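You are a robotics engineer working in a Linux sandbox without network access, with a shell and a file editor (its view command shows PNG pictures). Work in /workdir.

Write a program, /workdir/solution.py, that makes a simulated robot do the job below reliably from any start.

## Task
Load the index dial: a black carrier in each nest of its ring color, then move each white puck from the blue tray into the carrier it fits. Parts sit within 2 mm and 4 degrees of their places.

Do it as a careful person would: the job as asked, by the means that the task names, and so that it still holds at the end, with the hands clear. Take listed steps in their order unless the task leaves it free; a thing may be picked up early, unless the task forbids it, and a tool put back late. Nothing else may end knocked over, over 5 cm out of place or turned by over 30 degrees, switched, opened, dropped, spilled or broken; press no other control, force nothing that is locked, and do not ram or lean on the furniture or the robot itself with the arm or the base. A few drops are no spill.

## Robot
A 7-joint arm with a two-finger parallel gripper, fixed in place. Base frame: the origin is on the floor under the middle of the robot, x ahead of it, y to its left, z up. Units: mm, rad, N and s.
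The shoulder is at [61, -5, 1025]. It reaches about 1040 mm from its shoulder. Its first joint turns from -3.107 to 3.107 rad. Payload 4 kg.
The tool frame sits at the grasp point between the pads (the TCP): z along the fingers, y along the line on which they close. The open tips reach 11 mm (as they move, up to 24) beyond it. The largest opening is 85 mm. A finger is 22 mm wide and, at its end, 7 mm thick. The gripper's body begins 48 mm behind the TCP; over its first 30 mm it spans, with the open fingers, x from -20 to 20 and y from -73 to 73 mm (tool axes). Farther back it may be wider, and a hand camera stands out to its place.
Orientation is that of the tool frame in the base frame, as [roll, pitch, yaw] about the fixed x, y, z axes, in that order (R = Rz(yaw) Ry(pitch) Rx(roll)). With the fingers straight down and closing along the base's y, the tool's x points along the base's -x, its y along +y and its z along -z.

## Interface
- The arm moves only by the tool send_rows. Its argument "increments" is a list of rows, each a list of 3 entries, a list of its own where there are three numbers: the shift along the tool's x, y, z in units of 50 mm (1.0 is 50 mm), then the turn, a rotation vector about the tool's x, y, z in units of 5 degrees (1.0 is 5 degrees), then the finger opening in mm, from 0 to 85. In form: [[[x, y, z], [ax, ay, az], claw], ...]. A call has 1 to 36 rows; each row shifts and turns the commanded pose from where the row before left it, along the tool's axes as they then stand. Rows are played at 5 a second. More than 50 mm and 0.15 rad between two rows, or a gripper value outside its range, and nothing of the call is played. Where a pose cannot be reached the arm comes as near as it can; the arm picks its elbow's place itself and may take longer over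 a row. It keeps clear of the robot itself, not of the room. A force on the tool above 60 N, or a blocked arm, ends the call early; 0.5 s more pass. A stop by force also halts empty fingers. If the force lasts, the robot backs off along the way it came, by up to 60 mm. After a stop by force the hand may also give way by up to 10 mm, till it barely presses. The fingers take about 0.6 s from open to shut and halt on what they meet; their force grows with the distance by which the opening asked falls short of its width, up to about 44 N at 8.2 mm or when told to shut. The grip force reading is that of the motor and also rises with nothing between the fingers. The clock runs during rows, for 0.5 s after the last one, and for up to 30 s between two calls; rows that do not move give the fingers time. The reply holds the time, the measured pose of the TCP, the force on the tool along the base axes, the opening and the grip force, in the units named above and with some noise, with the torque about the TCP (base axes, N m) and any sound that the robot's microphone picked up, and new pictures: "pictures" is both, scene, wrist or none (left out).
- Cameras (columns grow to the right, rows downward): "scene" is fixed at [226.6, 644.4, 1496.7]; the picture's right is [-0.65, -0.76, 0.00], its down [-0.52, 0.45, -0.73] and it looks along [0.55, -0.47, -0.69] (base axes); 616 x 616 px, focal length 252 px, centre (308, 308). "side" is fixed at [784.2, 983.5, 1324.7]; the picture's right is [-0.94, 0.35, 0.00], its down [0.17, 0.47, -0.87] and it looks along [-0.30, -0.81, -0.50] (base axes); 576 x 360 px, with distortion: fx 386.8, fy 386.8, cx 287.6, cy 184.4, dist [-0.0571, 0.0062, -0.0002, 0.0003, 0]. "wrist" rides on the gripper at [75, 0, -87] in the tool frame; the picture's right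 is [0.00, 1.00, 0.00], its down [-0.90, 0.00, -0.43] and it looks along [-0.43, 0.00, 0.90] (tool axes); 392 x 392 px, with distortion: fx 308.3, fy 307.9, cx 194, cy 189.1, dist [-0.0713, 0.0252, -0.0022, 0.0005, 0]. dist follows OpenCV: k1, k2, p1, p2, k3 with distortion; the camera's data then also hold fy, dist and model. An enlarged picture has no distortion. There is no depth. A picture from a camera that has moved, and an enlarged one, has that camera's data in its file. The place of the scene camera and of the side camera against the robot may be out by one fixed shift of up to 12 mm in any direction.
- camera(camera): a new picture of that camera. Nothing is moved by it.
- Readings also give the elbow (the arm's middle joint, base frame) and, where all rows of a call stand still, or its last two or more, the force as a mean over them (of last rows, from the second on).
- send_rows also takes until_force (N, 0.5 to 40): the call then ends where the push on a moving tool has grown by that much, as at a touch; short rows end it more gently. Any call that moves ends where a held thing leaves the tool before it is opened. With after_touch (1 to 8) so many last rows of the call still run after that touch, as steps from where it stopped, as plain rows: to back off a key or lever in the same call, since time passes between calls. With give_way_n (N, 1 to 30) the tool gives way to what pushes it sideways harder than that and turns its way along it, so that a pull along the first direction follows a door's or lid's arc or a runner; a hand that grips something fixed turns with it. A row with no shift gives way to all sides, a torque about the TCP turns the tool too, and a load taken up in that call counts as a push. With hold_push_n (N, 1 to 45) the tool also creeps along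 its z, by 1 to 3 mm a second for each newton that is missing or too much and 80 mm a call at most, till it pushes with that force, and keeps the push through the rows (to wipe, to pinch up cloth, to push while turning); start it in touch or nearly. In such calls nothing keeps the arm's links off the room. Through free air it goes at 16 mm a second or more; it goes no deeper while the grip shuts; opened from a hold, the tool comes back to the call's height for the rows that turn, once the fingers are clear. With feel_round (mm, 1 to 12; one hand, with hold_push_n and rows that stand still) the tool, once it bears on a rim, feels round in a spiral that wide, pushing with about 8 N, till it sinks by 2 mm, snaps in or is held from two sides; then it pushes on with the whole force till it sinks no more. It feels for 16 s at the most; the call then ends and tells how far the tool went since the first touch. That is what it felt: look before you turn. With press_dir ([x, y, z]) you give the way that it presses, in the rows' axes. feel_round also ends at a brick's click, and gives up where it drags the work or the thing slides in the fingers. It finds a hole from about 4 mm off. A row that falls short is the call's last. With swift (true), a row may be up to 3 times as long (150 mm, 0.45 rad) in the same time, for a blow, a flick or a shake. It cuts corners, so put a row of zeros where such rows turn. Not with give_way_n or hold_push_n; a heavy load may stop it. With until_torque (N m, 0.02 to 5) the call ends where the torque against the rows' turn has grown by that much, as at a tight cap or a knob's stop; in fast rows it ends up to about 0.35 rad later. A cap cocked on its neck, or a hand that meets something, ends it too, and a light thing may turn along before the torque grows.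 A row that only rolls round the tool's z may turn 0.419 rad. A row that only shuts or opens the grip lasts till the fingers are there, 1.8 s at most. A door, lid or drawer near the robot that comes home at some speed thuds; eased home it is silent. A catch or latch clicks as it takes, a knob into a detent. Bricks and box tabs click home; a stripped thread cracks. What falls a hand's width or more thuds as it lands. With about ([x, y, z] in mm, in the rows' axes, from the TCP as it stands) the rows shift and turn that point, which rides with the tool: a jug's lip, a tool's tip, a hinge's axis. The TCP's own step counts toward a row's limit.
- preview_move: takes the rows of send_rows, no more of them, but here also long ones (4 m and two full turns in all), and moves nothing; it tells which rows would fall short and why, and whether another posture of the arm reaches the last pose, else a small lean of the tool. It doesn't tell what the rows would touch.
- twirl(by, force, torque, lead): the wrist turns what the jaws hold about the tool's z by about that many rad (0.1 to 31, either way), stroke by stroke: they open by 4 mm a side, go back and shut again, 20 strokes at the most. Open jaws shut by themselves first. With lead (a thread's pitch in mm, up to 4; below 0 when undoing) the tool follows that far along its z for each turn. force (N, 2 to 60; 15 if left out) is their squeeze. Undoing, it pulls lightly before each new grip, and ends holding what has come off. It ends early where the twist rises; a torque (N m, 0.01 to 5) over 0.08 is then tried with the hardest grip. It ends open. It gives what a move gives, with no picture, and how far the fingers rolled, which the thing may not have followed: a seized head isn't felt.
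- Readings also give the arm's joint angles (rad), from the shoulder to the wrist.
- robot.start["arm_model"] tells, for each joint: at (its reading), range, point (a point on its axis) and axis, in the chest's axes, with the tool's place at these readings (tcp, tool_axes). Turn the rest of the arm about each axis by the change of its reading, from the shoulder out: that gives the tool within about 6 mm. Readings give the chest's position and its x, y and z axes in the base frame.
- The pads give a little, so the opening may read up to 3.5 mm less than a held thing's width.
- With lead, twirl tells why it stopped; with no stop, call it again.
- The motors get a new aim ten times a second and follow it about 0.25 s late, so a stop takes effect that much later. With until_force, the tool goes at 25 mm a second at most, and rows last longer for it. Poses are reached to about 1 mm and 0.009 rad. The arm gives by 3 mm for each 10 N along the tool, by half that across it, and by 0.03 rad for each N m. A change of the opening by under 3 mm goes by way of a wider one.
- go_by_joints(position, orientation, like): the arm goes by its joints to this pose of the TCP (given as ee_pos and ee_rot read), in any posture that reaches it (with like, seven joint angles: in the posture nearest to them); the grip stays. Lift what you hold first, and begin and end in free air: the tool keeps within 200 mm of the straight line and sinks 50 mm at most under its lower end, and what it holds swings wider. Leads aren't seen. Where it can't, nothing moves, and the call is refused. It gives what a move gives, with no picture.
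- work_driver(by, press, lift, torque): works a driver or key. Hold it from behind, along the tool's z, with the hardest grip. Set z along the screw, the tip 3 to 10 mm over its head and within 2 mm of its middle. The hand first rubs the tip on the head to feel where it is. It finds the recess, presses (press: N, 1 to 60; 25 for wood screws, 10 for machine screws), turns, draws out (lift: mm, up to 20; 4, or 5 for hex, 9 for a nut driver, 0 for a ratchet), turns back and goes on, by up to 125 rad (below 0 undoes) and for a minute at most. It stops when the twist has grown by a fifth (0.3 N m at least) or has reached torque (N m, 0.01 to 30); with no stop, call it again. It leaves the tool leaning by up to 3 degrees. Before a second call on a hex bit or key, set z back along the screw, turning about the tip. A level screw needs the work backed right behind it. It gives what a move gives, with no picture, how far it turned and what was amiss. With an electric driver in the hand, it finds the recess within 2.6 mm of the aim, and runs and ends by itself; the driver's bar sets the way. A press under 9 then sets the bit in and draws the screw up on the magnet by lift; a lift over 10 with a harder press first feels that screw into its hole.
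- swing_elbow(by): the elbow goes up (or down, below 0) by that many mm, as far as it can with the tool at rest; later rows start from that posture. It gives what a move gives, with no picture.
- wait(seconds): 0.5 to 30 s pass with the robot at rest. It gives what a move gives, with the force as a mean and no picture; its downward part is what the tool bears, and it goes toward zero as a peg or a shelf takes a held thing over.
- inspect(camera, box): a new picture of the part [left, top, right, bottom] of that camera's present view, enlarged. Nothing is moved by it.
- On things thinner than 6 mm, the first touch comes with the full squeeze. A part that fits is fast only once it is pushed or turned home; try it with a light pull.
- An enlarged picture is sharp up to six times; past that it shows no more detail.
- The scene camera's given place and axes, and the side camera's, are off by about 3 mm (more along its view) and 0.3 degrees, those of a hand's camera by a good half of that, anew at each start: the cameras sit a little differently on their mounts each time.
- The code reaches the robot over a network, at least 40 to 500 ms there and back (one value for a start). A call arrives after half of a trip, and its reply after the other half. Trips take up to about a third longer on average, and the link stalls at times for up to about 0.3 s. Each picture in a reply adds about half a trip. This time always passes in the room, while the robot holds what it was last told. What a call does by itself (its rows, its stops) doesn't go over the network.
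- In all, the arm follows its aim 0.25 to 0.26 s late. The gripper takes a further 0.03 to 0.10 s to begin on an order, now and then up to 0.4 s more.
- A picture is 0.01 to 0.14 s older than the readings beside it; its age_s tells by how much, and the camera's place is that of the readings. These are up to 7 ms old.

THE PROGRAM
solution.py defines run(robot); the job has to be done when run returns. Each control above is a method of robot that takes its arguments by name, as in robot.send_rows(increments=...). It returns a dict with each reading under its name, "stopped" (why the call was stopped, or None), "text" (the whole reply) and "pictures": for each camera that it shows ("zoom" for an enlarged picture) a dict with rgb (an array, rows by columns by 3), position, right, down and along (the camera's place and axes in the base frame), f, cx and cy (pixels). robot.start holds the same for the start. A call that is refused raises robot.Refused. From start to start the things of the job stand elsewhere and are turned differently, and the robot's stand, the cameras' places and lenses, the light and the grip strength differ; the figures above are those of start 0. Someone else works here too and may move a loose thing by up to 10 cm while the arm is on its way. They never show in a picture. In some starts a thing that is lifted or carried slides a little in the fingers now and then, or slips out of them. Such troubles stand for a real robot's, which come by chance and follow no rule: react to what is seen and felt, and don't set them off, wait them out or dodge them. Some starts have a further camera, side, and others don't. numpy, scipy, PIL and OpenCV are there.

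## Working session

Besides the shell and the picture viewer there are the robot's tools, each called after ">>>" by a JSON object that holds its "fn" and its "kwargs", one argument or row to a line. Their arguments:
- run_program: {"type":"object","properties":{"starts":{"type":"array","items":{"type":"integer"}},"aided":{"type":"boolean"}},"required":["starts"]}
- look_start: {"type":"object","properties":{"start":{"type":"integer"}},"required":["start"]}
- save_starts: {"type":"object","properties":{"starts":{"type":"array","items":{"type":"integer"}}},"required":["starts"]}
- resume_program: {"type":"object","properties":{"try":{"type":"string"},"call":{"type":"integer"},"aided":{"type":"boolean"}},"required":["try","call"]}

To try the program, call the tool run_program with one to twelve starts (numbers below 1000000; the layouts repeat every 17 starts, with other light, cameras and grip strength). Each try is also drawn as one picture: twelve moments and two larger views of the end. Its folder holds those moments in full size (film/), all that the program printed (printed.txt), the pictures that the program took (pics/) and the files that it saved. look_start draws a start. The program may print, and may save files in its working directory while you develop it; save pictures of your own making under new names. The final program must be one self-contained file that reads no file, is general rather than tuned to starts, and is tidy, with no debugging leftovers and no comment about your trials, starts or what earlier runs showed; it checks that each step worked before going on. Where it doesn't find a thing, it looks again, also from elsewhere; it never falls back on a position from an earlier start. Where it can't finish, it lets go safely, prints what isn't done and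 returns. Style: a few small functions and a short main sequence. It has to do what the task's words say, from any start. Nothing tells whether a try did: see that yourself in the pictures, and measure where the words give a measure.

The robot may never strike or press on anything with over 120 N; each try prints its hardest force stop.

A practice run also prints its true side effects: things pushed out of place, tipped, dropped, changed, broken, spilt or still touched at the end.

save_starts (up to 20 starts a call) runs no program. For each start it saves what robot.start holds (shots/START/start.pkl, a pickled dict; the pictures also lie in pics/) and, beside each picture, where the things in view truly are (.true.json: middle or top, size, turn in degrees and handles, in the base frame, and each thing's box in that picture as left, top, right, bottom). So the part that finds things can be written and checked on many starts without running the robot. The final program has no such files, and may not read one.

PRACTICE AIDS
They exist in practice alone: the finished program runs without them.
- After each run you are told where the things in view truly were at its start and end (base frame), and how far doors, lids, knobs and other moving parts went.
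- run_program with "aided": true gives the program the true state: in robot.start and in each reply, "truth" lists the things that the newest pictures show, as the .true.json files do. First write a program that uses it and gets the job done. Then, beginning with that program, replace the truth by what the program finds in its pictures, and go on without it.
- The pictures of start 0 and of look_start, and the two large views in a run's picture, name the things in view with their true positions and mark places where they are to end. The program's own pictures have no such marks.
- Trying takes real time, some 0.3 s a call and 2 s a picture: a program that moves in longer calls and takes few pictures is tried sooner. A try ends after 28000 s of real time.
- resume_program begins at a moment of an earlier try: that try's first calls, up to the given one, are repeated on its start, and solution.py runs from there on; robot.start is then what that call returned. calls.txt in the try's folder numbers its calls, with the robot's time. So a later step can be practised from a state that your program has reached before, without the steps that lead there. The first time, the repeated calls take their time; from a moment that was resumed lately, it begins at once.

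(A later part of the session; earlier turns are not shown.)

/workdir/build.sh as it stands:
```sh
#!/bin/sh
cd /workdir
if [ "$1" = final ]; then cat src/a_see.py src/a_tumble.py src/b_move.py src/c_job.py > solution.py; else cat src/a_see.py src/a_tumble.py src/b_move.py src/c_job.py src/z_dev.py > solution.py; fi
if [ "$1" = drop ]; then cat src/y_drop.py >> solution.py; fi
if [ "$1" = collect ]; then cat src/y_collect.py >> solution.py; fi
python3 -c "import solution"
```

```bash
cd /workdir && cat src/a_see.py
```

```text
"""Load the index dial: carriers into the nests of their colour, then pucks into the carriers.

Lengths are in mm and angles in rad, in the base frame. Everything is found with the hand camera.
"""
from contextlib import suppress
from dataclasses import dataclass, replace
from itertools import product

import cv2
import numpy as np
from scipy.ndimage import gaussian_filter1d, map_coordinates, maximum_filter
from scipy.optimize import least_squares
from scipy.spatial.transform import Rotation

UP = np.array([0.0, 0.0, 1.0])

# The parts. A carrier's ring colour tells the size of its pocket.
CARRIER_RADIUS, CARRIER_HEIGHT, CARRIER_RING = 29.0, 18.0, (25.7, 29.0)
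PUCK_RADIUS = {"green": 18.0, "yellow": 21.0, "red": 24.0}
PUCK_HEIGHT = 19.0
CHAMFER = 1.0
SEAT_DEPTH = 5.0  # of a nest, and of a carrier's pocket
TRAY_FLOOR = 4.0

# The dial.
DIAL_RADIUS, NEST_PITCH, NEST_RING = 101.0, 66.0, (18.1, 25.5)
NEST_ABOVE_TABLE = 32.0
HUB_HEIGHT = 7.0  # above the nests' floors

# Each paint's hue in degrees, and the weights of red, green and blue that bring it out.
HUE = {"red": 3.0, "yellow": 52.0, "green": 138.0}
PAINT = {"red": (1.0, -0.5, -0.5), "green": (-0.5, 1.0, -0.5), "yellow": (0.5, 0.5, -1.0)}


@dataclass(eq=False)
class Part:
    """A carrier or a puck, placed by the middle of its top face and by its axis."""
    kind: str
    colour: str
    top: np.ndarray
    axis: np.ndarray
    match: float = 0.0  # share of its outline that the pictures bear out

    @property
    def radius(self):
        return CARRIER_RADIUS if self.kind == "carrier" else PUCK_RADIUS[self.colour]

    @property
    def height(self):
        return CARRIER_HEIGHT if self.kind == "carrier" else PUCK_HEIGHT

    @property
    def centre(self):
        return self.top - self.height / 2 * self.axis

    @property
    def tilt(self):
        return np.arccos(np.clip(self.axis[2], -1.0, 1.0))


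def unit(v):
    return v / np.linalg.norm(v, axis=-1, keepdims=True)


def apart(a, b):
    """Distance between two points as seen from above."""
    return float(np.hypot(a[0] - b[0], a[1] - b[1]))


def heading(angle):
    return np.stack([np.cos(angle), np.sin(angle), np.zeros_like(angle)], -1)


def ramp(value, low, high):
    return np.clip((value - low) / (high - low), 0.0, 1.0)


# ---------------------------------------------------------------- seeing

VIEW_ERROR = 0.3  # by which one picture's place may be out against another's


class View:
    """One picture; `mount` is the shift and turn that correct its camera's stated place."""

    def __init__(self, picture, mount):
        axes = np.array([picture["right"], picture["down"], picture["along"]])
        self.picture = picture
        self.origin = picture["position"] + mount[:3] @ axes
        self.axes = Rotation.from_rotvec(mount[3:]).as_matrix() @ axes
        self.focal = np.array([picture["f"], picture.get("fy", picture["f"])])
        self.centre = np.array([picture["cx"], picture["cy"]])
        self.lens = np.array(picture.get("dist", np.zeros(5)))
        self.rgb = picture["rgb"].astype(np.float32)

    def pixels(self, points):
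        local = (points - self.origin) @ self.axes.T
        depth = np.maximum(local[..., 2], 1.0)
        x, y = local[..., 0] / depth, local[..., 1] / depth
        k1, k2, p1, p2, k3 = self.lens
        r2 = x * x + y * y
        gain = 1 + r2 * (k1 + r2 * (k2 + r2 * k3))
        bent = np.stack([x * gain + 2 * p1 * x * y + p2 * (r2 + 2 * x * x),
                         y * gain + 2 * p2 * x * y + p1 * (r2 + 2 * y * y)], -1)
        return bent * self.focal + self.centre

    def sample(self, image, points):
        """The image's values where these points show; NaN outside the picture."""
        uv = self.pixels(points)
        return map_coordinates(image, [uv[..., 1], uv[..., 0]], order=1, cval=np.nan)

    def grain(self, point):
        """Size of a pixel at a point."""
        return np.linalg.norm(point - self.origin) / self.focal[0]

    def crossing(self, point, z):
        """Where the line of sight to a point passes the height z."""
        return self.origin + (point - self.origin) * (z - self.origin[2]) / (point[2] - self.origin[2])

    def plane(self, z):
        """A square grid of points over what the picture shows at height z, and its step."""
        middle = self.crossing(self.origin + self.axes[2], z)
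        step = max(0.8, 1.1 * self.grain(middle))
        line = np.arange(-200, 201) * step
        x, y = np.meshgrid(line, line)
        return middle + np.stack([x, y, np.zeros_like(x)], -1), step

    def hue(self):
        red, green, blue = np.moveaxis(self.rgb, -1, 0)
        return np.degrees(np.arctan2(np.sqrt(3) * (green - blue), 2 * red - green - blue))

    def paint(self, colour):
        return self.rgb @ np.float32(PAINT[colour])

    def painted(self):
        """How surely each pixel is red, yellow or green."""
        warm = self.rgb[..., :2].max(-1)
        return ramp((warm - self.rgb.min(-1)) / (warm + 20), 0.16, 0.32) * (warm > self.rgb[..., 2])

    def black(self):
        return ramp(-self.rgb.max(-1), -125, -85) * (1 - self.painted())

    def dark(self):
        """Unpainted and darker than most of the picture, as black plastic is even where it shines."""
        bright = self.rgb.max(-1)
        return ramp(-bright / (np.percentile(bright, 70) + 1), -0.8, -0.55) * (1 - self.painted())

    def whiteness(self):
        return self.rgb.min(-1)


def spokes(axis, count=72):
    """Directions all round an axis."""
    first = unit(np.cross([0.0, 1.0, 0.0], axis))
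    angle = np.linspace(0, 2 * np.pi, count, endpoint=False)[:, None]
    return np.cos(angle) * first + np.sin(angle) * np.cross(axis, first)


def band_mean(image, step, inner, outer):
    """Mean of a top-down image over a ring round each of its points."""
    line = np.arange(-int(outer / step) - 1, int(outer / step) + 2) * step
    r = np.hypot(*np.meshgrid(line, line))
    band = ramp(r, inner - step / 2, inner + step / 2) * ramp(-r, -outer - step / 2, -outer + step / 2)
    return cv2.filter2D(np.nan_to_num(image).astype(np.float32), -1, band / band.sum())


def peaks(score, grid, step, least):
    """The local bests of a top-down score, as (score, point)."""
    best = (score == maximum_filter(score, int(30 / step) | 1)) & (score > least)
    return list(zip(score[best], grid[best]))


def ring_colour(view, centre, radius):
    hue = np.nanmedian(view.sample(view.hue(), centre + radius * spokes(UP)))
    return min(HUE, key=lambda colour: abs(hue - HUE[colour]))


def rim_edges(view, image, centre, directions, radius, reach, white=False):
    """Points within `reach` of a circle where the image rises most going outward; a white rim mostly falls."""
    step = 0.1
    blur = max(0.25, 0.7 * view.grain(centre))
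    radii = radius + np.arange(-reach - blur, reach + blur, step)
    points = centre + directions[:, None] * radii[None, :, None]
    slope = gaussian_filter1d(view.sample(image, points), blur / step, axis=1, order=1, mode="nearest")
    slope = np.nan_to_num(np.maximum(-slope, 0.3 * slope) if white else slope) * blur / step
    best = slope.argmax(1)
    clear = (best > blur / step) & (best < len(radii) - 1 - blur / step) & (slope.max(1) > 2.0)
    return points[np.arange(len(points)), best][clear]


def rim_misses(origin, rays, centre, axis, radius):
    """By how much lines of sight miss a circle, in the circle's plane."""
    hits = origin + rays * (((centre - origin) @ axis) / (rays @ axis))[:, None]
    return np.linalg.norm(hits - centre, axis=1) - radius


def outline(view, part, reach, sunk):
    """The edges seen of a part, as (camera, lines of sight, depth under its top, radius, number sought).

    Of a carrier that is its ring, of a puck its silhouette; the foot of a `sunk` puck is hidden.
    """
    around = spokes(part.axis)
    if part.kind == "carrier":
        image, rims = view.paint(part.colour), [(around, 0.0, CARRIER_RING[0])]
    else:
        facing = around @ (view.origin - part.top) > part.radius
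        image, rims = view.whiteness(), [(around[~facing], CHAMFER, part.radius)]
        if facing.any() and not sunk:
            rims.append((around[facing], PUCK_HEIGHT - CHAMFER, part.radius))
    found = []
    for directions, depth, radius in rims:
        centre = part.top - depth * part.axis
        edges = rim_edges(view, image, centre, directions, radius, reach, white=part.kind == "puck")
        found.append((view.origin, edges - view.origin, depth, radius, len(directions)))
    return found


def fit_part(views, guess, rise=3.0, lean=0.05, sunk=False):
    """Fit a part to its edges; `rise` and `lean` tell how far its height and axis may differ from the guess."""
    def posed(x, shift=0.0):
        return replace(guess, top=guess.top + x[:3] + shift, axis=unit(guess.axis + [x[3], x[4], 0.0]))

    def as_seen(x):
        return [posed(x, shift) for shift in x[5:].reshape(-1, 3)]

    def misses(x):
        return np.concatenate([rim_misses(origin, rays, part.top - depth * part.axis, part.axis, radius)
                               for part, rims in zip(as_seen(x), edges) for origin, rays, depth, radius, _ in rims])

    def cost(x):
        miss = misses(x) / 0.4
        return np.r_[miss / (1 + miss ** 2) ** 0.25, x[:5] / [30.0, 30.0, rise, lean, lean], x[5:] / VIEW_ERROR]

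    x = np.zeros(5 + 3 * len(views))
    for reach in (4.0, 2.0, 1.2):
        edges = [outline(view, part, reach, sunk) for view, part in zip(views, as_seen(x))]
        x = least_squares(cost, x, x_scale="jac").x
    slack = max(0.4, 0.5 * views[0].grain(guess.top))
    return replace(posed(x), match=np.sum(np.abs(misses(x)) < slack) / sum(rim[-1] for rims in edges for rim in rims))


def carrier_guesses(view, z):
    """Painted rings round a black middle at height z."""
    grid, step = view.plane(z)
    ring = band_mean(view.sample(view.painted(), grid), step, *CARRIER_RING)
    middle = band_mean(view.sample(view.black(), grid), step, -step, CARRIER_RING[0] - 2)
    return [Part("carrier", ring_colour(view, point, np.mean(CARRIER_RING)), point, UP, score)
            for score, point in peaks(ring * middle, grid, step, 0.45)]


def puck_guesses(view, z):
    """White discs of a puck's size at height z."""
    grid, step = view.plane(z)
    white = view.sample(view.whiteness(), grid)
    dx, dy = (np.nan_to_num(cv2.Sobel(white, -1, *order)) / 8 for order in ((1, 0), (0, 1)))
    size = np.hypot(dx, dy) + 4.0
    guesses = []
    for colour, radius in PUCK_RADIUS.items():
        line = np.arange(-int(radius / step) - 2, int(radius / step) + 3) * step
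        x, y = np.meshgrid(line, line)
        r = np.hypot(x, y) + 1e-6
        band = np.clip(1.2 - np.abs(r - radius + 0.3) / step, 0, 1)
        inward = -band / band.sum() / r
        edge = cv2.filter2D(dx / size, -1, inward * x) + cv2.filter2D(dy / size, -1, inward * y)
        bright = band_mean(ramp(white, 90, 140), step, -step, radius - 2)
        guesses += [Part("puck", colour, point, UP, score)
                    for score, point in peaks(edge * bright, grid, step, 0.45)]
    return guesses


def find_nests(view):
    """The six painted nest floors as (colour, middle), at whatever height they lie; or None."""
    best, nests = 0.0, None
    for z in view.origin[2] - np.geomspace(200, 520, 28):
        grid, step = view.plane(z)
        paint = view.sample(view.painted(), grid)
        bare = view.sample(1 - view.painted() - view.black() / 2, grid)
        score = band_mean(paint, step, *NEST_RING) * band_mean(bare, step, -step, NEST_RING[0] - 1)
        rings = sorted(peaks(score, grid, step, 0.4), key=lambda ring: -ring[0])[:6]
        if len(rings) == 6:
            scores, points = map(np.array, zip(*rings))
            spread = np.linalg.norm(points - points.mean(0), axis=1)
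            if np.abs(spread - NEST_PITCH).max() < 4 and scores.sum() > best:
                best = scores.sum()
                points = view.origin + (points - view.origin) * NEST_PITCH / spread.mean()
                nests = [(ring_colour(view, p, np.mean(NEST_RING)), p) for p in points]
    return nests


def fit_dial(pictures, nests):
    """Fit the nests and the camera's mount together; gives the nests, the mount and the share of edges that agree."""
    middle = np.mean([point for _, point in nests], axis=0)
    angles = np.array([np.arctan2(*(point - middle)[1::-1]) for _, point in nests])
    turn = np.angle(np.exp(6j * angles).mean()) / 6
    angles = np.round((angles - turn) / (np.pi / 3)) * np.pi / 3

    def floors(x):
        return x[6:9] + NEST_PITCH * heading(angles + x[9])

    def misses(x):
        views, centres = [View(picture, x[:6]) for picture in pictures], floors(x)
        return np.concatenate([rim_misses(views[i].origin, sights @ views[i].axes, centres[n], UP, x[10])
                               for i, n, sights in edges])

    def cost(x):
        miss = misses(x) / 0.3
        return np.r_[miss / (1 + miss ** 2) ** 0.25, x[:3] / 3.0, x[3:6] / 0.005]

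    x = np.r_[np.zeros(6), middle, turn, NEST_RING[0]]
    for reach in (8.0, 5.0, 2.5, 1.5):
        edges = []
        for i, picture in enumerate(pictures):
            view = View(picture, x[:6])
            for n, ((colour, _), centre) in enumerate(zip(nests, floors(x))):
                points = rim_edges(view, view.paint(colour), centre, spokes(UP), NEST_RING[0], reach)
                edges.append((i, n, (points - view.origin) @ view.axes.T))
        x = least_squares(cost, x, x_scale="jac").x
    match = np.sum(np.abs(misses(x)) < 0.5) / (len(edges) * len(spokes(UP)))
    return [(colour, point) for (colour, _), point in zip(nests, floors(x))], x[:6], match
```

```bash
cd /workdir && cat src/a_tumble.py src/b_move.py
```

```text
def pose_match(view, part, centres, axes, slack):
    """How well a picture bears out each of many poses of a part, to within `slack`."""
    def mean(image, points):
        return np.nan_to_num(view.sample(image, points), nan=0.6).mean(1)

    def step(image, points):
        inside, outside = (view.sample(image, points + sign * slack * outward) for sign in (-1, 1))
        return np.nan_to_num(inside - outside)

    turns = np.pi * np.arange(0.5, 24)[:, None] / 12
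    centres, axes, sight = centres[:, None], axes[:, None], unit(centres - view.origin)[:, None]
    facing = -np.sum(axes * sight, -1, keepdims=True)
    front = axes * np.sign(facing)
    side = unit(np.cross(front, sight))
    spoke = np.cos(turns) * side + np.sin(turns) * np.cross(side, front)
    outward = unit(spoke * np.abs(facing) + front * np.sum(spoke * sight, -1, keepdims=True))
    half = (part.height / 2 - CHAMFER) * front
    face = centres + half + part.radius * spoke
    silhouette = np.where(turns < np.pi, face, face - 2 * half)
    if part.kind == "carrier":
        paint = view.painted() * (np.abs(view.hue() - HUE[part.colour]) < 24)
        body = np.maximum(view.dark(), paint)
        paint = maximum_filter(paint, int(2 * (slack - 1) / view.grain(part.top)) | 1)
        ring = face - 1.6 * spoke + CHAMFER * front
        top, bottom = mean(paint, ring), 0.9 * mean(view.dark(), ring - slack * spoke)
        edges = ramp(step(body, silhouette), 0.0, 0.7).mean(1) * np.where(facing.ravel() > 0, top, bottom)
    else:
        body = ramp(view.whiteness(), 60, 110)
        steps = np.abs([step(view.whiteness(), rim) for rim in (silhouette, face)])
        edges = ramp(steps, 4, 25).mean((0, 2)) ** 2
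    return edges * mean(body, 0.6 * silhouette[:, ::2] + 0.4 * centres) ** 2


def fit_tumbled(views, part, spread, dial, others):
    """Search ever more finely for a part in any pose, within `spread` of its last place and not at `others`."""
    def resting(centres, axes):
        floor = dial[2] - NEST_ABOVE_TABLE * (np.hypot(*(centres - dial).T[:2]) > DIAL_RADIUS)
        return floor + part.radius * np.hypot(*axes.T[:2]) + part.height / 2 * np.abs(axes[:, 2])

    rng = np.random.default_rng(0)
    axes = unit(rng.normal(size=(int(300 * spread), 3)) * [1, 1, 2])
    centres = part.centre + rng.uniform(-spread, spread, axes.shape)
    centres[:, 2] = resting(centres, axes) + 60 * rng.random(len(axes)) ** 3
    for slack in (7.0, 5.0, 4.0, 3.0, 2.2, 1.6, 1.2, 1.0):
        centres[:, 2] = np.maximum(centres[:, 2], resting(centres, axes) - 1.5)
        score = np.sqrt([pose_match(view, part, centres, axes, slack) for view in views]).mean(0) ** 2
        for other in others:
            score *= np.linalg.norm(centres - other, axis=1) > 16
        best = np.argsort(-score)[:int(40 * slack)]
        centre, axis, match = centres[best[0]], axes[best[0]], score[best[0]]
        centres = (centres[best] + rng.normal(0, 0.5 * slack, (40, len(best), 3))).reshape(-1, 3)
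        axes = unit(axes[best] + rng.normal(0, 0.04 * slack, (40, len(best), 3))).reshape(-1, 3)
    if part.kind == "puck":
        axis = axis * np.sign(axis[2])
    return replace(part, top=centre + axis * part.height / 2, axis=axis, match=match)


# ---------------------------------------------------------------- moving

SHOULDER = np.array([60.0, 0.0, 1025.0])
ARM_FOLDED, ARM_SPAN = 280.0, 712.0  # the least and the most that is asked from shoulder to wrist
HAND_LENGTH = 310.0  # wrist to TCP
CAMERA_AT, CAMERA_ALONG = np.array([75.0, 0.0, -87.0]), unit(np.array([-0.43, 0.0, 0.90]))
CAMERA_DOWN = 0.445  # the lean at which the camera looks straight down
FINGER_HALF_WIDTH = 11.0
OPEN = 85.0
SURVEY_HEIGHT = 1080.0


def hand_axes(yaw, lean=0.0):
    """Fingers down and the camera on the side `yaw`, the finger tips leaning that way by `lean`."""
    return Rotation.from_euler("ZXY", [yaw, np.pi, lean]).as_matrix()


def bearing(point):
    return np.arctan2(point[1] - SHOULDER[1], point[0] - SHOULDER[0])


def reachable(point, axes):
    wrist = point - HAND_LENGTH * axes[:, 2]
    return apart(wrist, SHOULDER) > ARM_FOLDED and np.linalg.norm(wrist - SHOULDER) < ARM_SPAN


def tip_reach(opening):
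    """How far the finger tips stand beyond the TCP."""
    return np.interp(opening, [0, 36, 48, 58, 70, 85], [24.0, 23.0, 21.4, 19.6, 16.3, 11.0])


def hand_points(opening):
    """Points on the outside of the fingers, the gripper's body and the camera, in the tool frame."""
    tip, pad = tip_reach(opening), opening / 2
    slices = [(tip, 11, pad), (tip, 11, pad + 7), (tip - 20, 11, pad + 9), (tip - 38, 14, pad + 22),
              (-48, 20, 73), (-48, 20, 35), (-48, 20, 0), (-80, 45, 0)]
    points = [[across * x, side * y, z] for z, x, y in slices for across in (-1, 0, 1) for side in (-1, 1)]
    return np.array(points + [CAMERA_AT + [15, y, 10] for y in (-25, 25)])


class Arm:
    """Straight moves in the base frame. Rows are relative, so the commanded pose is kept track of here."""

    def __init__(self, robot):
        self.robot = robot
        self.reading = robot.start
        self.aim, self.aim_axes = self.point, self.axes
        self.opening = OPEN

    @property
    def point(self):
        return np.array(self.reading["ee_pos"])

    @property
    def axes(self):
        return Rotation.from_euler("xyz", self.reading["ee_rot"]).as_matrix()

    @property
    def width(self):
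        return self.reading["gripper_width"]

    @property
    def resting(self):
        """Whether something bears the hand up."""
        return self.reading["wrist_force"][2] > 2.5

    @property
    def cramped(self):
        """Whether the elbow has swung far aside or a rolling joint is near its end."""
        joints = np.abs(self.reading["joint angles"])
        return joints[2] > 1.0 or joints[4] > 1.8 or joints[6] > 2.7

    def take_posture(self):
        """Bring the elbow up and the last joint to the middle of its range, high over the bench."""
        self.rise_to(SURVEY_HEIGHT - 30)
        point = np.array([450.0, 0.0, SURVEY_HEIGHT])
        with suppress(self.robot.Refused):  # then the present posture has to do
            self.reading = self.robot.go_by_joints(position=list(point), orientation=[np.pi, 0.0, 0.0],
                                                   like=[0.0, 0.2, 0.0, 1.5, 0.0, 1.4, 0.0])
            self.follow(point, hand_axes(0.0))

    def follow(self, point, axes):
        """Update the commanded pose after a move to (point, axes); tells whether the tool got there."""
        shift = self.point - point
        turn = Rotation.from_matrix(self.axes @ axes.T).as_rotvec()
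        turned = np.linalg.norm(turn) < 0.02
        arrived = turned and np.linalg.norm(shift) < 6 and not self.reading["stopped"]
        self.aim = point + shift * (0.25 if arrived else 1.0)
        self.aim_axes = Rotation.from_rotvec(turn * (0.25 if turned else 1.0)).as_matrix() @ axes
        return arrived

    def move(self, point, axes=None, opening=None, pace=35.0, touch=None, rest=1):
        """Go straight to a pose by `pace` mm a row, or until a push of `touch` N; tells whether it got there."""
        axes = self.aim_axes if axes is None else axes
        self.opening = self.opening if opening is None else float(opening)
        shift, turn = point - self.aim, Rotation.from_matrix(self.aim_axes.T @ axes).as_rotvec()
        count = int(np.clip(np.ceil(max(np.linalg.norm(shift) / pace, np.linalg.norm(turn) / 0.13)), 1, 33))
        rows = []
        for i in range(count):
            now = self.aim_axes @ Rotation.from_rotvec(turn * i / count).as_matrix()
            rows.append([list(now.T @ shift / count / 50), list(np.degrees(turn) / count / 5), self.opening])
        rows += [[[0, 0, 0], [0, 0, 0], self.opening]] * (0 if touch else rest)
        self.reading = self.robot.send_rows(increments=rows, **({"until_force": touch} if touch else {}))
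        return self.follow(point, axes)

    def rise_to(self, z, pace=35.0):
        return self.aim[2] > z - 1 or self.move(np.r_[self.aim[:2], z], pace=pace, rest=0)

    def descend(self, point, axes):
        """Go down gently; tells whether the hand got there without resting on anything."""
        return self.move(point, axes, pace=5.0, touch=6.0) and not self.resting

    def align(self, point):
        """Take out the last millimetre of error; tells whether the hand is still free."""
        for _ in range(3):
            error = point - self.point
            if self.resting or (np.hypot(*error[:2]) < 0.5 and abs(error[2]) < 0.7):
                break
            self.move(self.aim + 0.8 * error)
        return not self.resting

    def grip(self, width):
        self.move(self.aim, opening=width - 12, rest=3)

    def release(self):
        self.move(self.aim, opening=min(OPEN, max(self.width + 8, self.opening + 20)), rest=3)

    def put_down(self):
        """Lower whatever is in the fingers until it touches, and let go."""
        if self.width > self.opening + 4:
            self.move(self.aim - 150 * UP, pace=5.0, touch=6.0)
        self.release()

    def in_hand(self, part):
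        """A gripped part in the tool frame; the fingers centre it."""
        return replace(part, top=self.axes.T @ (part.top - self.point) * [1, 0, 1], axis=self.axes.T @ part.axis)
```

```bash
cd /workdir && cat src/c_job.py
```

```text
# ---------------------------------------------------------------- the job

TIP_CLEARANCE = 2.5  # between the finger tips and the rim of a seat
FREE_HEIGHT = 85.0  # above the table; the empty fingers travel this high
CARRY_CLEARANCE = 14.0  # of a carried part over the seated ones
SIDES = ((1.3, -0.1), (0.0, 0.8), (-1.3, -0.1))  # the hand's yaw and lean for three views round a thing
DIAL_SIDES = ((0.0, 0.8), (1.1, 0.45), (1.3, -0.1), (0.0, 0.0), (-1.3, -0.1), (-1.1, 0.45))
LEAST_LEAN, MOST_LEAN = -0.6, 0.95  # of the hand close over the table
TRIES = 7


class Unfinished(Exception):
    """The job cannot go on."""


def grip_pose(part, yaw, lean):
    """The TCP and axes that grip an upright part as deep as its seat allows."""
    depth = part.height - SEAT_DEPTH - TIP_CLEARANCE - FINGER_HALF_WIDTH * np.sin(lean)
    axes = hand_axes(yaw, lean)
    tips = part.top - depth * UP + heading(yaw) * (3.0 + depth / 2) * np.tan(lean)
    return tips - tip_reach(2 * part.radius) * axes[:, 2], axes


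def tilt_toward(part, yaw):
    """How far a part has tipped over toward the side `yaw`; a slight tilt the other way is below 0."""
    return (np.arctan2(part.axis @ heading(yaw), part.axis[2]) + 0.8) % (2 * np.pi) - 0.8


def clutter(view, part, yaw):
    """How strong the edges of other things are where the fingers would come down beside a part."""
    radii = part.radius + np.arange(3.0, 15.0)
    arcs = yaw + np.array([[np.pi / 2], [-np.pi / 2]]) + np.linspace(-0.6, 0.6, 41)
    points = part.top - 5 * UP + radii[:, None, None, None] * heading(arcs)
    shade = gaussian_filter1d(view.sample(view.rgb.mean(-1), points), 1.0, axis=-1, mode="nearest")
    steps = np.nan_to_num(np.abs(np.diff(shade)), nan=4.0)
    return np.clip(steps.max(-1) - 2.0, 0.0, 10.0).mean(0).sum()


def distinct(parts):
    """The best of each group of guesses at the same spot."""
    kept = []
    for part in sorted(parts, key=lambda part: -part.match):
        if all(apart(part.top, other.top) > 25 for other in kept):
            kept.append(part)
    return kept


def sits(views, seat):
    """Whether pictures show a part down in its seat; one caught on the rim stands higher on that side."""
    seen = fit_part(views, seat, lean=0.1, sunk=True)
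    rise = seen.top[2] + seen.radius * np.sin(seen.tilt) - seat.top[2]
    return seen.match > 0.67 and apart(seen.top, seat.top) < 3.5 and abs(rise) < 3.0


class Job:
    def __init__(self, robot):
        self.robot = robot
        self.arm = Arm(robot)
        self.mount = np.zeros(6)
        self.dial = None  # middle of the nests' floors
        self.table = None
        self.seats = {"carrier": [], "puck": []}  # each part as it is to end
        self.done = []  # the seats seen to be filled
        self.loose = []  # the other parts, where they were last seen
        self.cleared = []  # places on the bench from which a carrier was taken

    # ---- looking

    def look(self):
        return View(self.robot.camera(camera="wrist")["pictures"]["wrist"], self.mount)

    def close_up(self, point, half=48.0):
        """An enlarged picture of what lies round a point."""
        camera = self.robot.start["pictures"]["wrist"]
        local = self.arm.axes.T @ (point - self.arm.point) - CAMERA_AT
        scale = camera["f"] / (local @ CAMERA_ALONG)
        offset = scale * np.array([local[1], local @ np.cross(CAMERA_ALONG, [0, 1, 0])])
        size = camera["rgb"].shape[0]
        half = min(half * scale, size / 2)
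        middle = np.clip(offset + [camera["cx"], camera["cy"]], half, size - half)
        box = [int(v) for v in np.r_[middle - half, middle + half]]
        return View(self.robot.inspect(camera="wrist", box=box)["pictures"]["zoom"], self.mount)

    def travel(self, point, axes, opening=None):
        """Move the empty hand, first rising clear of everything on the bench."""
        if self.arm.cramped:
            self.arm.take_posture()
        if self.table is not None:
            self.arm.rise_to(self.table + FREE_HEIGHT + tip_reach(self.arm.opening))
        return self.arm.move(point, axes, opening)

    def face(self, point, distance, yaw=0.0, lean=CAMERA_DOWN):
        """Aim the camera at a point, turned by `yaw` from its bearing and as near `lean` as reach allows."""
        for change in sorted(np.arange(-0.8, 0.81, 0.05), key=abs):
            axes = hand_axes(bearing(point) + yaw, np.clip(lean + change, -0.1, 0.9))
            tcp = point - axes @ (CAMERA_AT + distance * CAMERA_ALONG)
            if reachable(tcp, axes):
                return self.travel(tcp, axes, OPEN)
        return False

    def look_at(self, *args):
        self.face(*args)
        return self.look()

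    def look_round(self, point, distance=200.0, half=48.0):
        """Close-ups of a point from three sides, beginning with the side that the camera is on."""
        on_left = self.arm.axes[:, 0] @ heading(bearing(point) + np.pi / 2) > 0
        views = []
        for yaw, lean in SIDES if on_left else SIDES[::-1]:
            self.face(point, distance, yaw, lean)
            views.append(self.close_up(point, half))
        return views

    def survey_views(self, round_number):
        """Pictures of the whole bench in reach; each round takes them from other places."""
        radius, lean, shift = [(440, 0.52, 0.0), (480, 0.68, 0.2), (380, 0.35, -0.2)][round_number]
        angles = np.linspace(-0.65, 0.65, 4) + shift
        for angle in angles if bearing(self.arm.point) < 0 else angles[::-1]:
            point = np.r_[(SHOULDER + radius * heading(angle))[:2], SURVEY_HEIGHT]
            self.arm.rise_to(SURVEY_HEIGHT - 130)
            self.arm.move(point, hand_axes(angle, lean), OPEN)
            yield self.look()

    def find_dial(self):
        """Find the nests, and correct the hand camera's mount by viewing them from several sides."""
        for round_number in range(3):
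            for view in self.survey_views(round_number):
                nests = find_nests(view)
                if nests is None:
                    continue
                middle = np.mean([point for _, point in nests], axis=0)
                pictures = [self.look_at(middle, 240, yaw, lean).picture for yaw, lean in DIAL_SIDES]
                nests, mount, match = fit_dial(pictures + [view.picture], nests)
                if match > 0.6:
                    return self.note_dial(nests, mount)
        raise Unfinished("the dial was not found")

    def note_dial(self, nests, mount):
        self.mount = mount
        self.dial = np.mean([floor for _, floor in nests], axis=0)
        self.table = self.dial[2] - NEST_ABOVE_TABLE
        for colour, floor in sorted(nests, key=lambda nest: nest[1][1]):
            rim = floor + CARRIER_HEIGHT * UP
            self.seats["carrier"].append(Part("carrier", colour, rim, UP))
            self.seats["puck"].insert(0, Part("puck", colour, rim + (PUCK_HEIGHT - SEAT_DEPTH) * UP, UP))

    def spot(self, view, kind):
        """The parts of a kind that a picture shows upright on the bench or in the tray."""
        if kind == "carrier":
            guesses = carrier_guesses(view, self.table + CARRIER_HEIGHT)
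        else:
            guesses = puck_guesses(view, self.table + TRAY_FLOOR + PUCK_HEIGHT)
        return [part for part in distinct(guesses)
                if apart(view.crossing(part.top, self.dial[2] + 20), self.dial) > DIAL_RADIUS - 10]

    def remember(self, parts):
        for part in parts:
            known = [old for old in self.loose if old.kind == part.kind and apart(old.top, part.top) < 25]
            if all(old.match <= part.match + 0.05 for old in known):
                self.loose = [old for old in self.loose if old not in known] + [part]

    def forget(self, kind, point, within):
        self.loose = [part for part in self.loose if part.kind != kind or apart(part.top, point) > within]

    def confirm(self, hint):
        """The part where it was last seen, with a picture of it from above; or None."""
        view = self.look_at(hint.top, 210)
        parts = self.spot(view, hint.kind)
        self.forget(hint.kind, hint.top, 60)
        self.remember(parts)
        for part in parts:
            if apart(part.top, hint.top) < 25 and part.colour == hint.colour:
                self.forget(part.kind, part.top, 25)
                part = fit_part([view], part)
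                if part.match > 0.6:
                    return part, view
        return None

    def find(self, seat):
        """A loose part for a seat, with a picture of it from above; or None."""
        def promise(hint):
            return min(hint.match, 0.75) - apart(hint.top, seat.top) / 5000

        for round_number in range(4):
            for _ in range(8):
                hints = [part for part in self.loose if (part.kind, part.colour) == (seat.kind, seat.colour)]
                found = hints and self.confirm(max(hints, key=promise))
                if found:
                    return found
            if round_number < 3:
                for view in self.survey_views(round_number):
                    self.remember(self.spot(view, seat.kind))
        return None

    # ---- handling

    def room(self, part, point, axes):
        """The least gap between the hand, opened for a part, and the dial or the other parts."""
        things = [(other.top, other.radius) for other in self.loose + self.done]
        things.append((self.dial + SEAT_DEPTH * UP, DIAL_RADIUS))
        hand = point + hand_points(2 * part.radius + 10) @ axes.T
        return min(np.maximum(np.hypot(*(hand - top).T[:2]) - radius, 3 * (hand[:, 2] - top[2])).min()
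                   for top, radius in things)

    def seat_yaw(self, seat):
        """The yaw at which the fingers close along the dial's radius, clear of the neighbouring nests."""
        across = np.arctan2(*(seat.top - self.dial)[1::-1]) + np.pi / 2
        return bearing(seat.top) + (across - bearing(seat.top) + np.pi / 2) % np.pi - np.pi / 2

    def choose_grip(self, part, view, seat, blocked):
        """The yaw and lean that reach both part and seat and leave the fingers most room."""
        grips = []
        for turn in np.radians(np.arange(-90, 91, 7.5)):
            yaw = bearing(part.top) + turn
            for lean in np.radians(np.arange(0, 41, 2)):
                point, axes = grip_pose(part, yaw, lean)
                seat_point, seat_axes = grip_pose(seat, self.seat_yaw(seat), lean)
                if reachable(point + FREE_HEIGHT * UP, axes) and reachable(seat_point + 35 * UP, seat_axes):
                    cost = 2 * max(0.0, 6 - self.room(part, point, axes)) + clutter(view, part, yaw)
                    cost += sum(20 * max(0.0, np.cos(2 * (yaw - old))) ** 2 for old in blocked)
                    grips.append((cost + 0.5 * abs(turn) + 8 * lean, yaw, lean))
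                    break
        return min(grips)[1:] if grips else None

    def hover(self, part, point, axes):
        """Bring the hand, opened for a part, high over a pose."""
        high = max(self.table + FREE_HEIGHT, part.top[2] + 25) + tip_reach(2 * part.radius)
        self.travel(np.r_[point[:2], high], axes, 2 * part.radius + 10)

    def holds(self, part):
        return abs(self.arm.width - 2 * part.radius) < 3

    def take_hold(self, part):
        """Close the fingers on a part; they open again unless the width is the part's."""
        self.arm.grip(2 * part.radius)
        if self.holds(part):
            return True
        self.arm.release()
        return False

    def see_again(self, part):
        """The part as a close-up shows it, or None if it is no longer there."""
        seen = fit_part([self.close_up(part.top)], part)
        return seen if seen.match > 0.5 and apart(seen.top, part.top) < 4 else None

    def pick(self, part, view, seat, blocked):
        """Grip a part; gives its top and axis in the tool frame, or None."""
        arm = self.arm
        grip = self.choose_grip(part, view, seat, blocked)
        if grip is None:
            return None
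        self.hover(part, *grip_pose(part, *grip))
        self.remember([part])
        seen = self.see_again(part)
        if seen is None:
            return None
        point, axes = grip_pose(seen, *grip)
        if not (arm.descend(point, axes) and arm.align(point)):
            blocked.append(grip[0])
            return None
        if self.see_again(seen) is None or not self.take_hold(part):
            return None
        held = arm.in_hand(seen)
        if not self.draw_out(seen):
            return None
        self.forget(part.kind, part.top, 25)
        if part.kind == "carrier":
            self.cleared.append(part.top)
        return held

    def draw_out(self, part):
        """Slide a gripped part out from under the edge of the dial; tells whether it is still held.

        A part that is pinched there swings free as it is lifted, and is set down again beside the dial.
        """
        arm, overhang = self.arm, DIAL_RADIUS + part.radius + 4 - apart(part.centre, self.dial)
        if overhang < 0 or part.centre[2] > self.dial[2]:
            return True
        start, way = arm.point, overhang * unit((part.centre - self.dial) * [1, 1, 0])
        arm.move(arm.aim + way + 1.5 * UP, pace=5.0, touch=7.0)
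        if apart(arm.point, start) > overhang - 3.5:
            return True
        arm.move(arm.aim + way + 24 * UP, pace=4.0)
        arm.put_down()
        return False

    def measure_held(self, held):
        """The held part as the camera sees it now, for it may have slid down between the pads; or None."""
        arm = self.arm
        guess = replace(held, top=arm.point + arm.axes @ held.top, axis=arm.axes @ held.axis)
        view, lean = self.close_up(guess.top), 0.1 if held.kind == "carrier" else 0.02
        fits = [fit_part([view], replace(guess, top=guess.top - slide * UP), lean=lean) for slide in (0.0, 4.0, 8.0)]
        seen = max(fits, key=lambda fit: fit.match)
        return arm.in_hand(seen) if seen.match > 0.5 else None

    def level_axes(self, held, seat):
        """The hand's axes that hold the part upright over its seat."""
        return hand_axes(self.seat_yaw(seat), np.arctan2(held.axis[0], -held.axis[2]))

    def carry(self, held, seat):
        """Bring the held part over its seat; tells whether it got there in the fingers."""
        axes = self.level_axes(held, seat)
        over = seat.top + (seat.height + CARRY_CLEARANCE) * UP - axes @ held.top
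        return self.arm.rise_to(over[2], pace=15.0) and self.arm.move(over, axes, pace=25.0) and self.holds(held)

    def lower(self, held, seat):
        """Lower the held part until it touches; tells whether that was on the seat's floor."""
        arm, axes = self.arm, self.level_axes(held, seat)
        above = seat.top + (SEAT_DEPTH + 3) * UP
        if not (arm.descend(above - axes @ held.top, axes) and arm.align(above - arm.axes @ held.top)):
            return False
        arm.move(arm.aim - (SEAT_DEPTH + 7) * UP, pace=2.0, touch=8.0)
        return self.holds(held) and (arm.point + arm.axes @ held.top - seat.top)[2] < SEAT_DEPTH / 2

    def place(self, held, seat):
        """Carry the held part to its seat, lower it in and let go; False if it did not get there."""
        for _ in range(4):
            if not self.carry(held, seat):
                self.arm.put_down()
                return False
            seen = self.measure_held(held)
            held = seen or held
            if self.lower(held, seat):
                break
            if seen is None:
                self.lay_down(held, 0.2)
                return False
        self.arm.release()
        return True

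    # ---- getting a stray part back

    def under_hand(self, part):
        return replace(part, top=np.r_[self.arm.point[:2], self.dial[2]], axis=UP)

    def size_up(self, part):
        """A part somewhere near its last place, however it lies; or None."""
        others = [other.centre for other in self.done + self.loose if other.kind == part.kind]
        others.append(self.dial + (HUB_HEIGHT - part.height / 2) * UP)
        wide = self.look_round(part.centre, 300.0, 195.0)
        for _ in range(4):
            guess = fit_tumbled(wide, part, 150.0, self.dial, others)
            views = self.look_round(guess.centre, 220.0, 60.0)
            seen = fit_tumbled(views, guess, 15.0, self.dial, others)
            if seen.match > (0.35 if part.kind == "carrier" else 0.6):
                return fit_part(views, seen, lean=0.1, sunk=True) if seen.tilt < 0.9 else seen
            others.append(guess.centre)
        return None

    def stray_grip(self, part):
        """The TCP, yaw and lean that close across a stray part's rim and leave room to turn it up; or None."""
        grips = []
        for turn, extra in product(np.radians(np.arange(-150, 151, 5)), (0.0, 0.2, 0.4)):
            yaw = bearing(part.top) + turn
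            lean = np.clip(2.5 - tilt_toward(part, yaw), LEAST_LEAN, 0.0) + extra
            axes = hand_axes(yaw, lean)
            tips = part.centre - (2 + 6 * np.sin(part.tilt)) * UP + 7 * np.tan(lean) * heading(yaw)
            tips[2] = max(tips[2], self.table + TIP_CLEARANCE + FINGER_HALF_WIDTH * abs(np.sin(lean)))
            point = tips - tip_reach(2 * part.radius) * axes[:, 2]
            if tilt_toward(part, yaw) < 3.4 and reachable(point + FREE_HEIGHT * UP, axes):
                cost = 40 * abs(part.axis @ axes[:, 1]) + max(0.0, 6 - self.room(part, point, axes))
                grips.append((cost + 0.5 * abs(turn) + 15 * extra, point, yaw, lean))
        return min(grips, key=lambda grip: grip[0])[1:] if grips else None

    def free_pose(self, part, lean):
        """The TCP and axes that set a part down, at this lean, on the roomiest cleared place; or None."""
        poses = []
        for place, turn in product(self.cleared, np.linspace(-1.5, 1.5, 7)):
            axes = hand_axes(bearing(place) + turn, lean)
            point = place - tip_reach(2 * part.radius) * axes[:, 2]
            if reachable(point, axes) and reachable(point + FREE_HEIGHT * UP, axes):
                poses.append((min(self.room(part, point, axes), 50.0) - 3 * abs(turn), point, axes))
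        return max(poses, key=lambda pose: pose[0])[1:] if poses else None

    def lay_down(self, part, lean):
        """Take a held part to a free place and let it down there, the hand leaning by `lean`."""
        arm, goal = self.arm, self.free_pose(part, lean)
        high = self.table + FREE_HEIGHT + part.radius + 20
        lifted = goal and arm.rise_to(high, pace=15.0) and arm.move(arm.aim, hand_axes(bearing(arm.aim)))
        if lifted and self.holds(part):
            arm.move(np.r_[goal[0][:2], high], goal[1], pace=25.0)
        arm.put_down()

    def set_aside(self, part):
        """Move a stray part to a free place, turning it toward upright as far as the hand can lean."""
        arm, grip = self.arm, self.stray_grip(part)
        if grip is None:
            return
        point, yaw, lean = grip
        self.face(part.centre, 210)
        self.hover(part, point, hand_axes(yaw, lean))
        if not arm.descend(point, hand_axes(yaw, lean)):
            arm.move(arm.aim + TIP_CLEARANCE * UP)
        if self.take_hold(part) and self.draw_out(part):
            self.lay_down(part, np.clip(lean + tilt_toward(part, yaw) - 0.25, 0.0, MOST_LEAN))

    def recover(self, part):
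        """Find a part that went astray near a place and get it upright on the bench; tells whether it is."""
        for _ in range(TRIES):
            part = self.size_up(part)
            if part is None:
                break
            if part.tilt < 0.15 and part.top[2] - part.height < self.table + TRAY_FLOOR + 3:
                self.remember([part])
                return True
            self.set_aside(part)
            part = self.under_hand(part)
        return False

    # ---- the steps

    def open_seats(self, kind):
        return [seat for seat in self.seats[kind] if seat not in self.done]

    def fill(self, seat):
        """Bring a part into a seat and see that it sits."""
        blocked = []
        for _ in range(TRIES):
            found = self.find(seat)
            if found is None and not self.recover(seat):
                return
            held = found and self.pick(*found, seat, blocked)
            if held is None:
                continue
            if not self.place(held, seat):
                self.recover(self.under_hand(held))
            elif not sits(self.look_round(seat.top), seat):
                self.recover(seat)
            else:
                self.done.append(seat)
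                return

    def check_dial(self, kind):
        """Look over the filled seats once more, and reopen those whose part does not sit."""
        views = self.look_round(self.dial + 20 * UP, 240, DIAL_RADIUS + 5)
        for seat in [seat for seat in self.done if seat.kind == kind]:
            if not sits(views, seat) and not sits(self.look_round(seat.top), seat):
                self.done.remove(seat)
                self.recover(seat)

    def load(self, kind):
        for _ in range(3):
            for seat in self.open_seats(kind):
                self.fill(seat)
            self.check_dial(kind)
            if not self.open_seats(kind):
                return
        raise Unfinished(f"not every {kind} could be found and seated")


def run(robot):
    job = Job(robot)
    try:
        job.arm.take_posture()
        job.find_dial()
        job.load("carrier")
        job.load("puck")
    except (Unfinished, robot.Refused) as reason:
        missing = [f"{seat.colour} {kind}" for kind in job.seats for seat in job.open_seats(kind)]
        print(f"Not done: {reason}. Not seated: {', '.join(missing) or 'all parts'}.")
    job.arm.put_down()
    job.arm.rise_to(SURVEY_HEIGHT - 80)
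```

```bash
cd /workdir && python3 - <<'E'
p='src/c_job.py'
s=open(p).read()
s=s.replace('''(0.35 if part.kind == "carrier" else 0.6)''','''(0.35 if part.kind == "carrier" else 0.57)''')
s=s.replace('''(-1.3, -0.1), (-1.1, 0.45))
''','''(-1.3, -0.1), (-1.1, 0.45))  # and for the dial
''')
open(p,'w').write(s)
E
./build.sh final && awk 'length>120' solution.py | wc -l && (python3 -m pyflakes solution.py 2>&1 | head); grep -n "DIAL_SIDES =" solution.py; wc -l solution.py; cp -r src src_027; cp solution.py my/solution_027.py; grep -nE "truth|open\(|pickle|np\.save|imwrite" solution.py
```

```text
0
python3.13: No module named pyflakes
523:DIAL_SIDES = ((0.0, 0.8), (1.1, 0.45), (1.3, -0.1), (0.0, 0.0), (-1.3, -0.1), (-1.1, 0.45))  # and for the dial
978 solution.py
```

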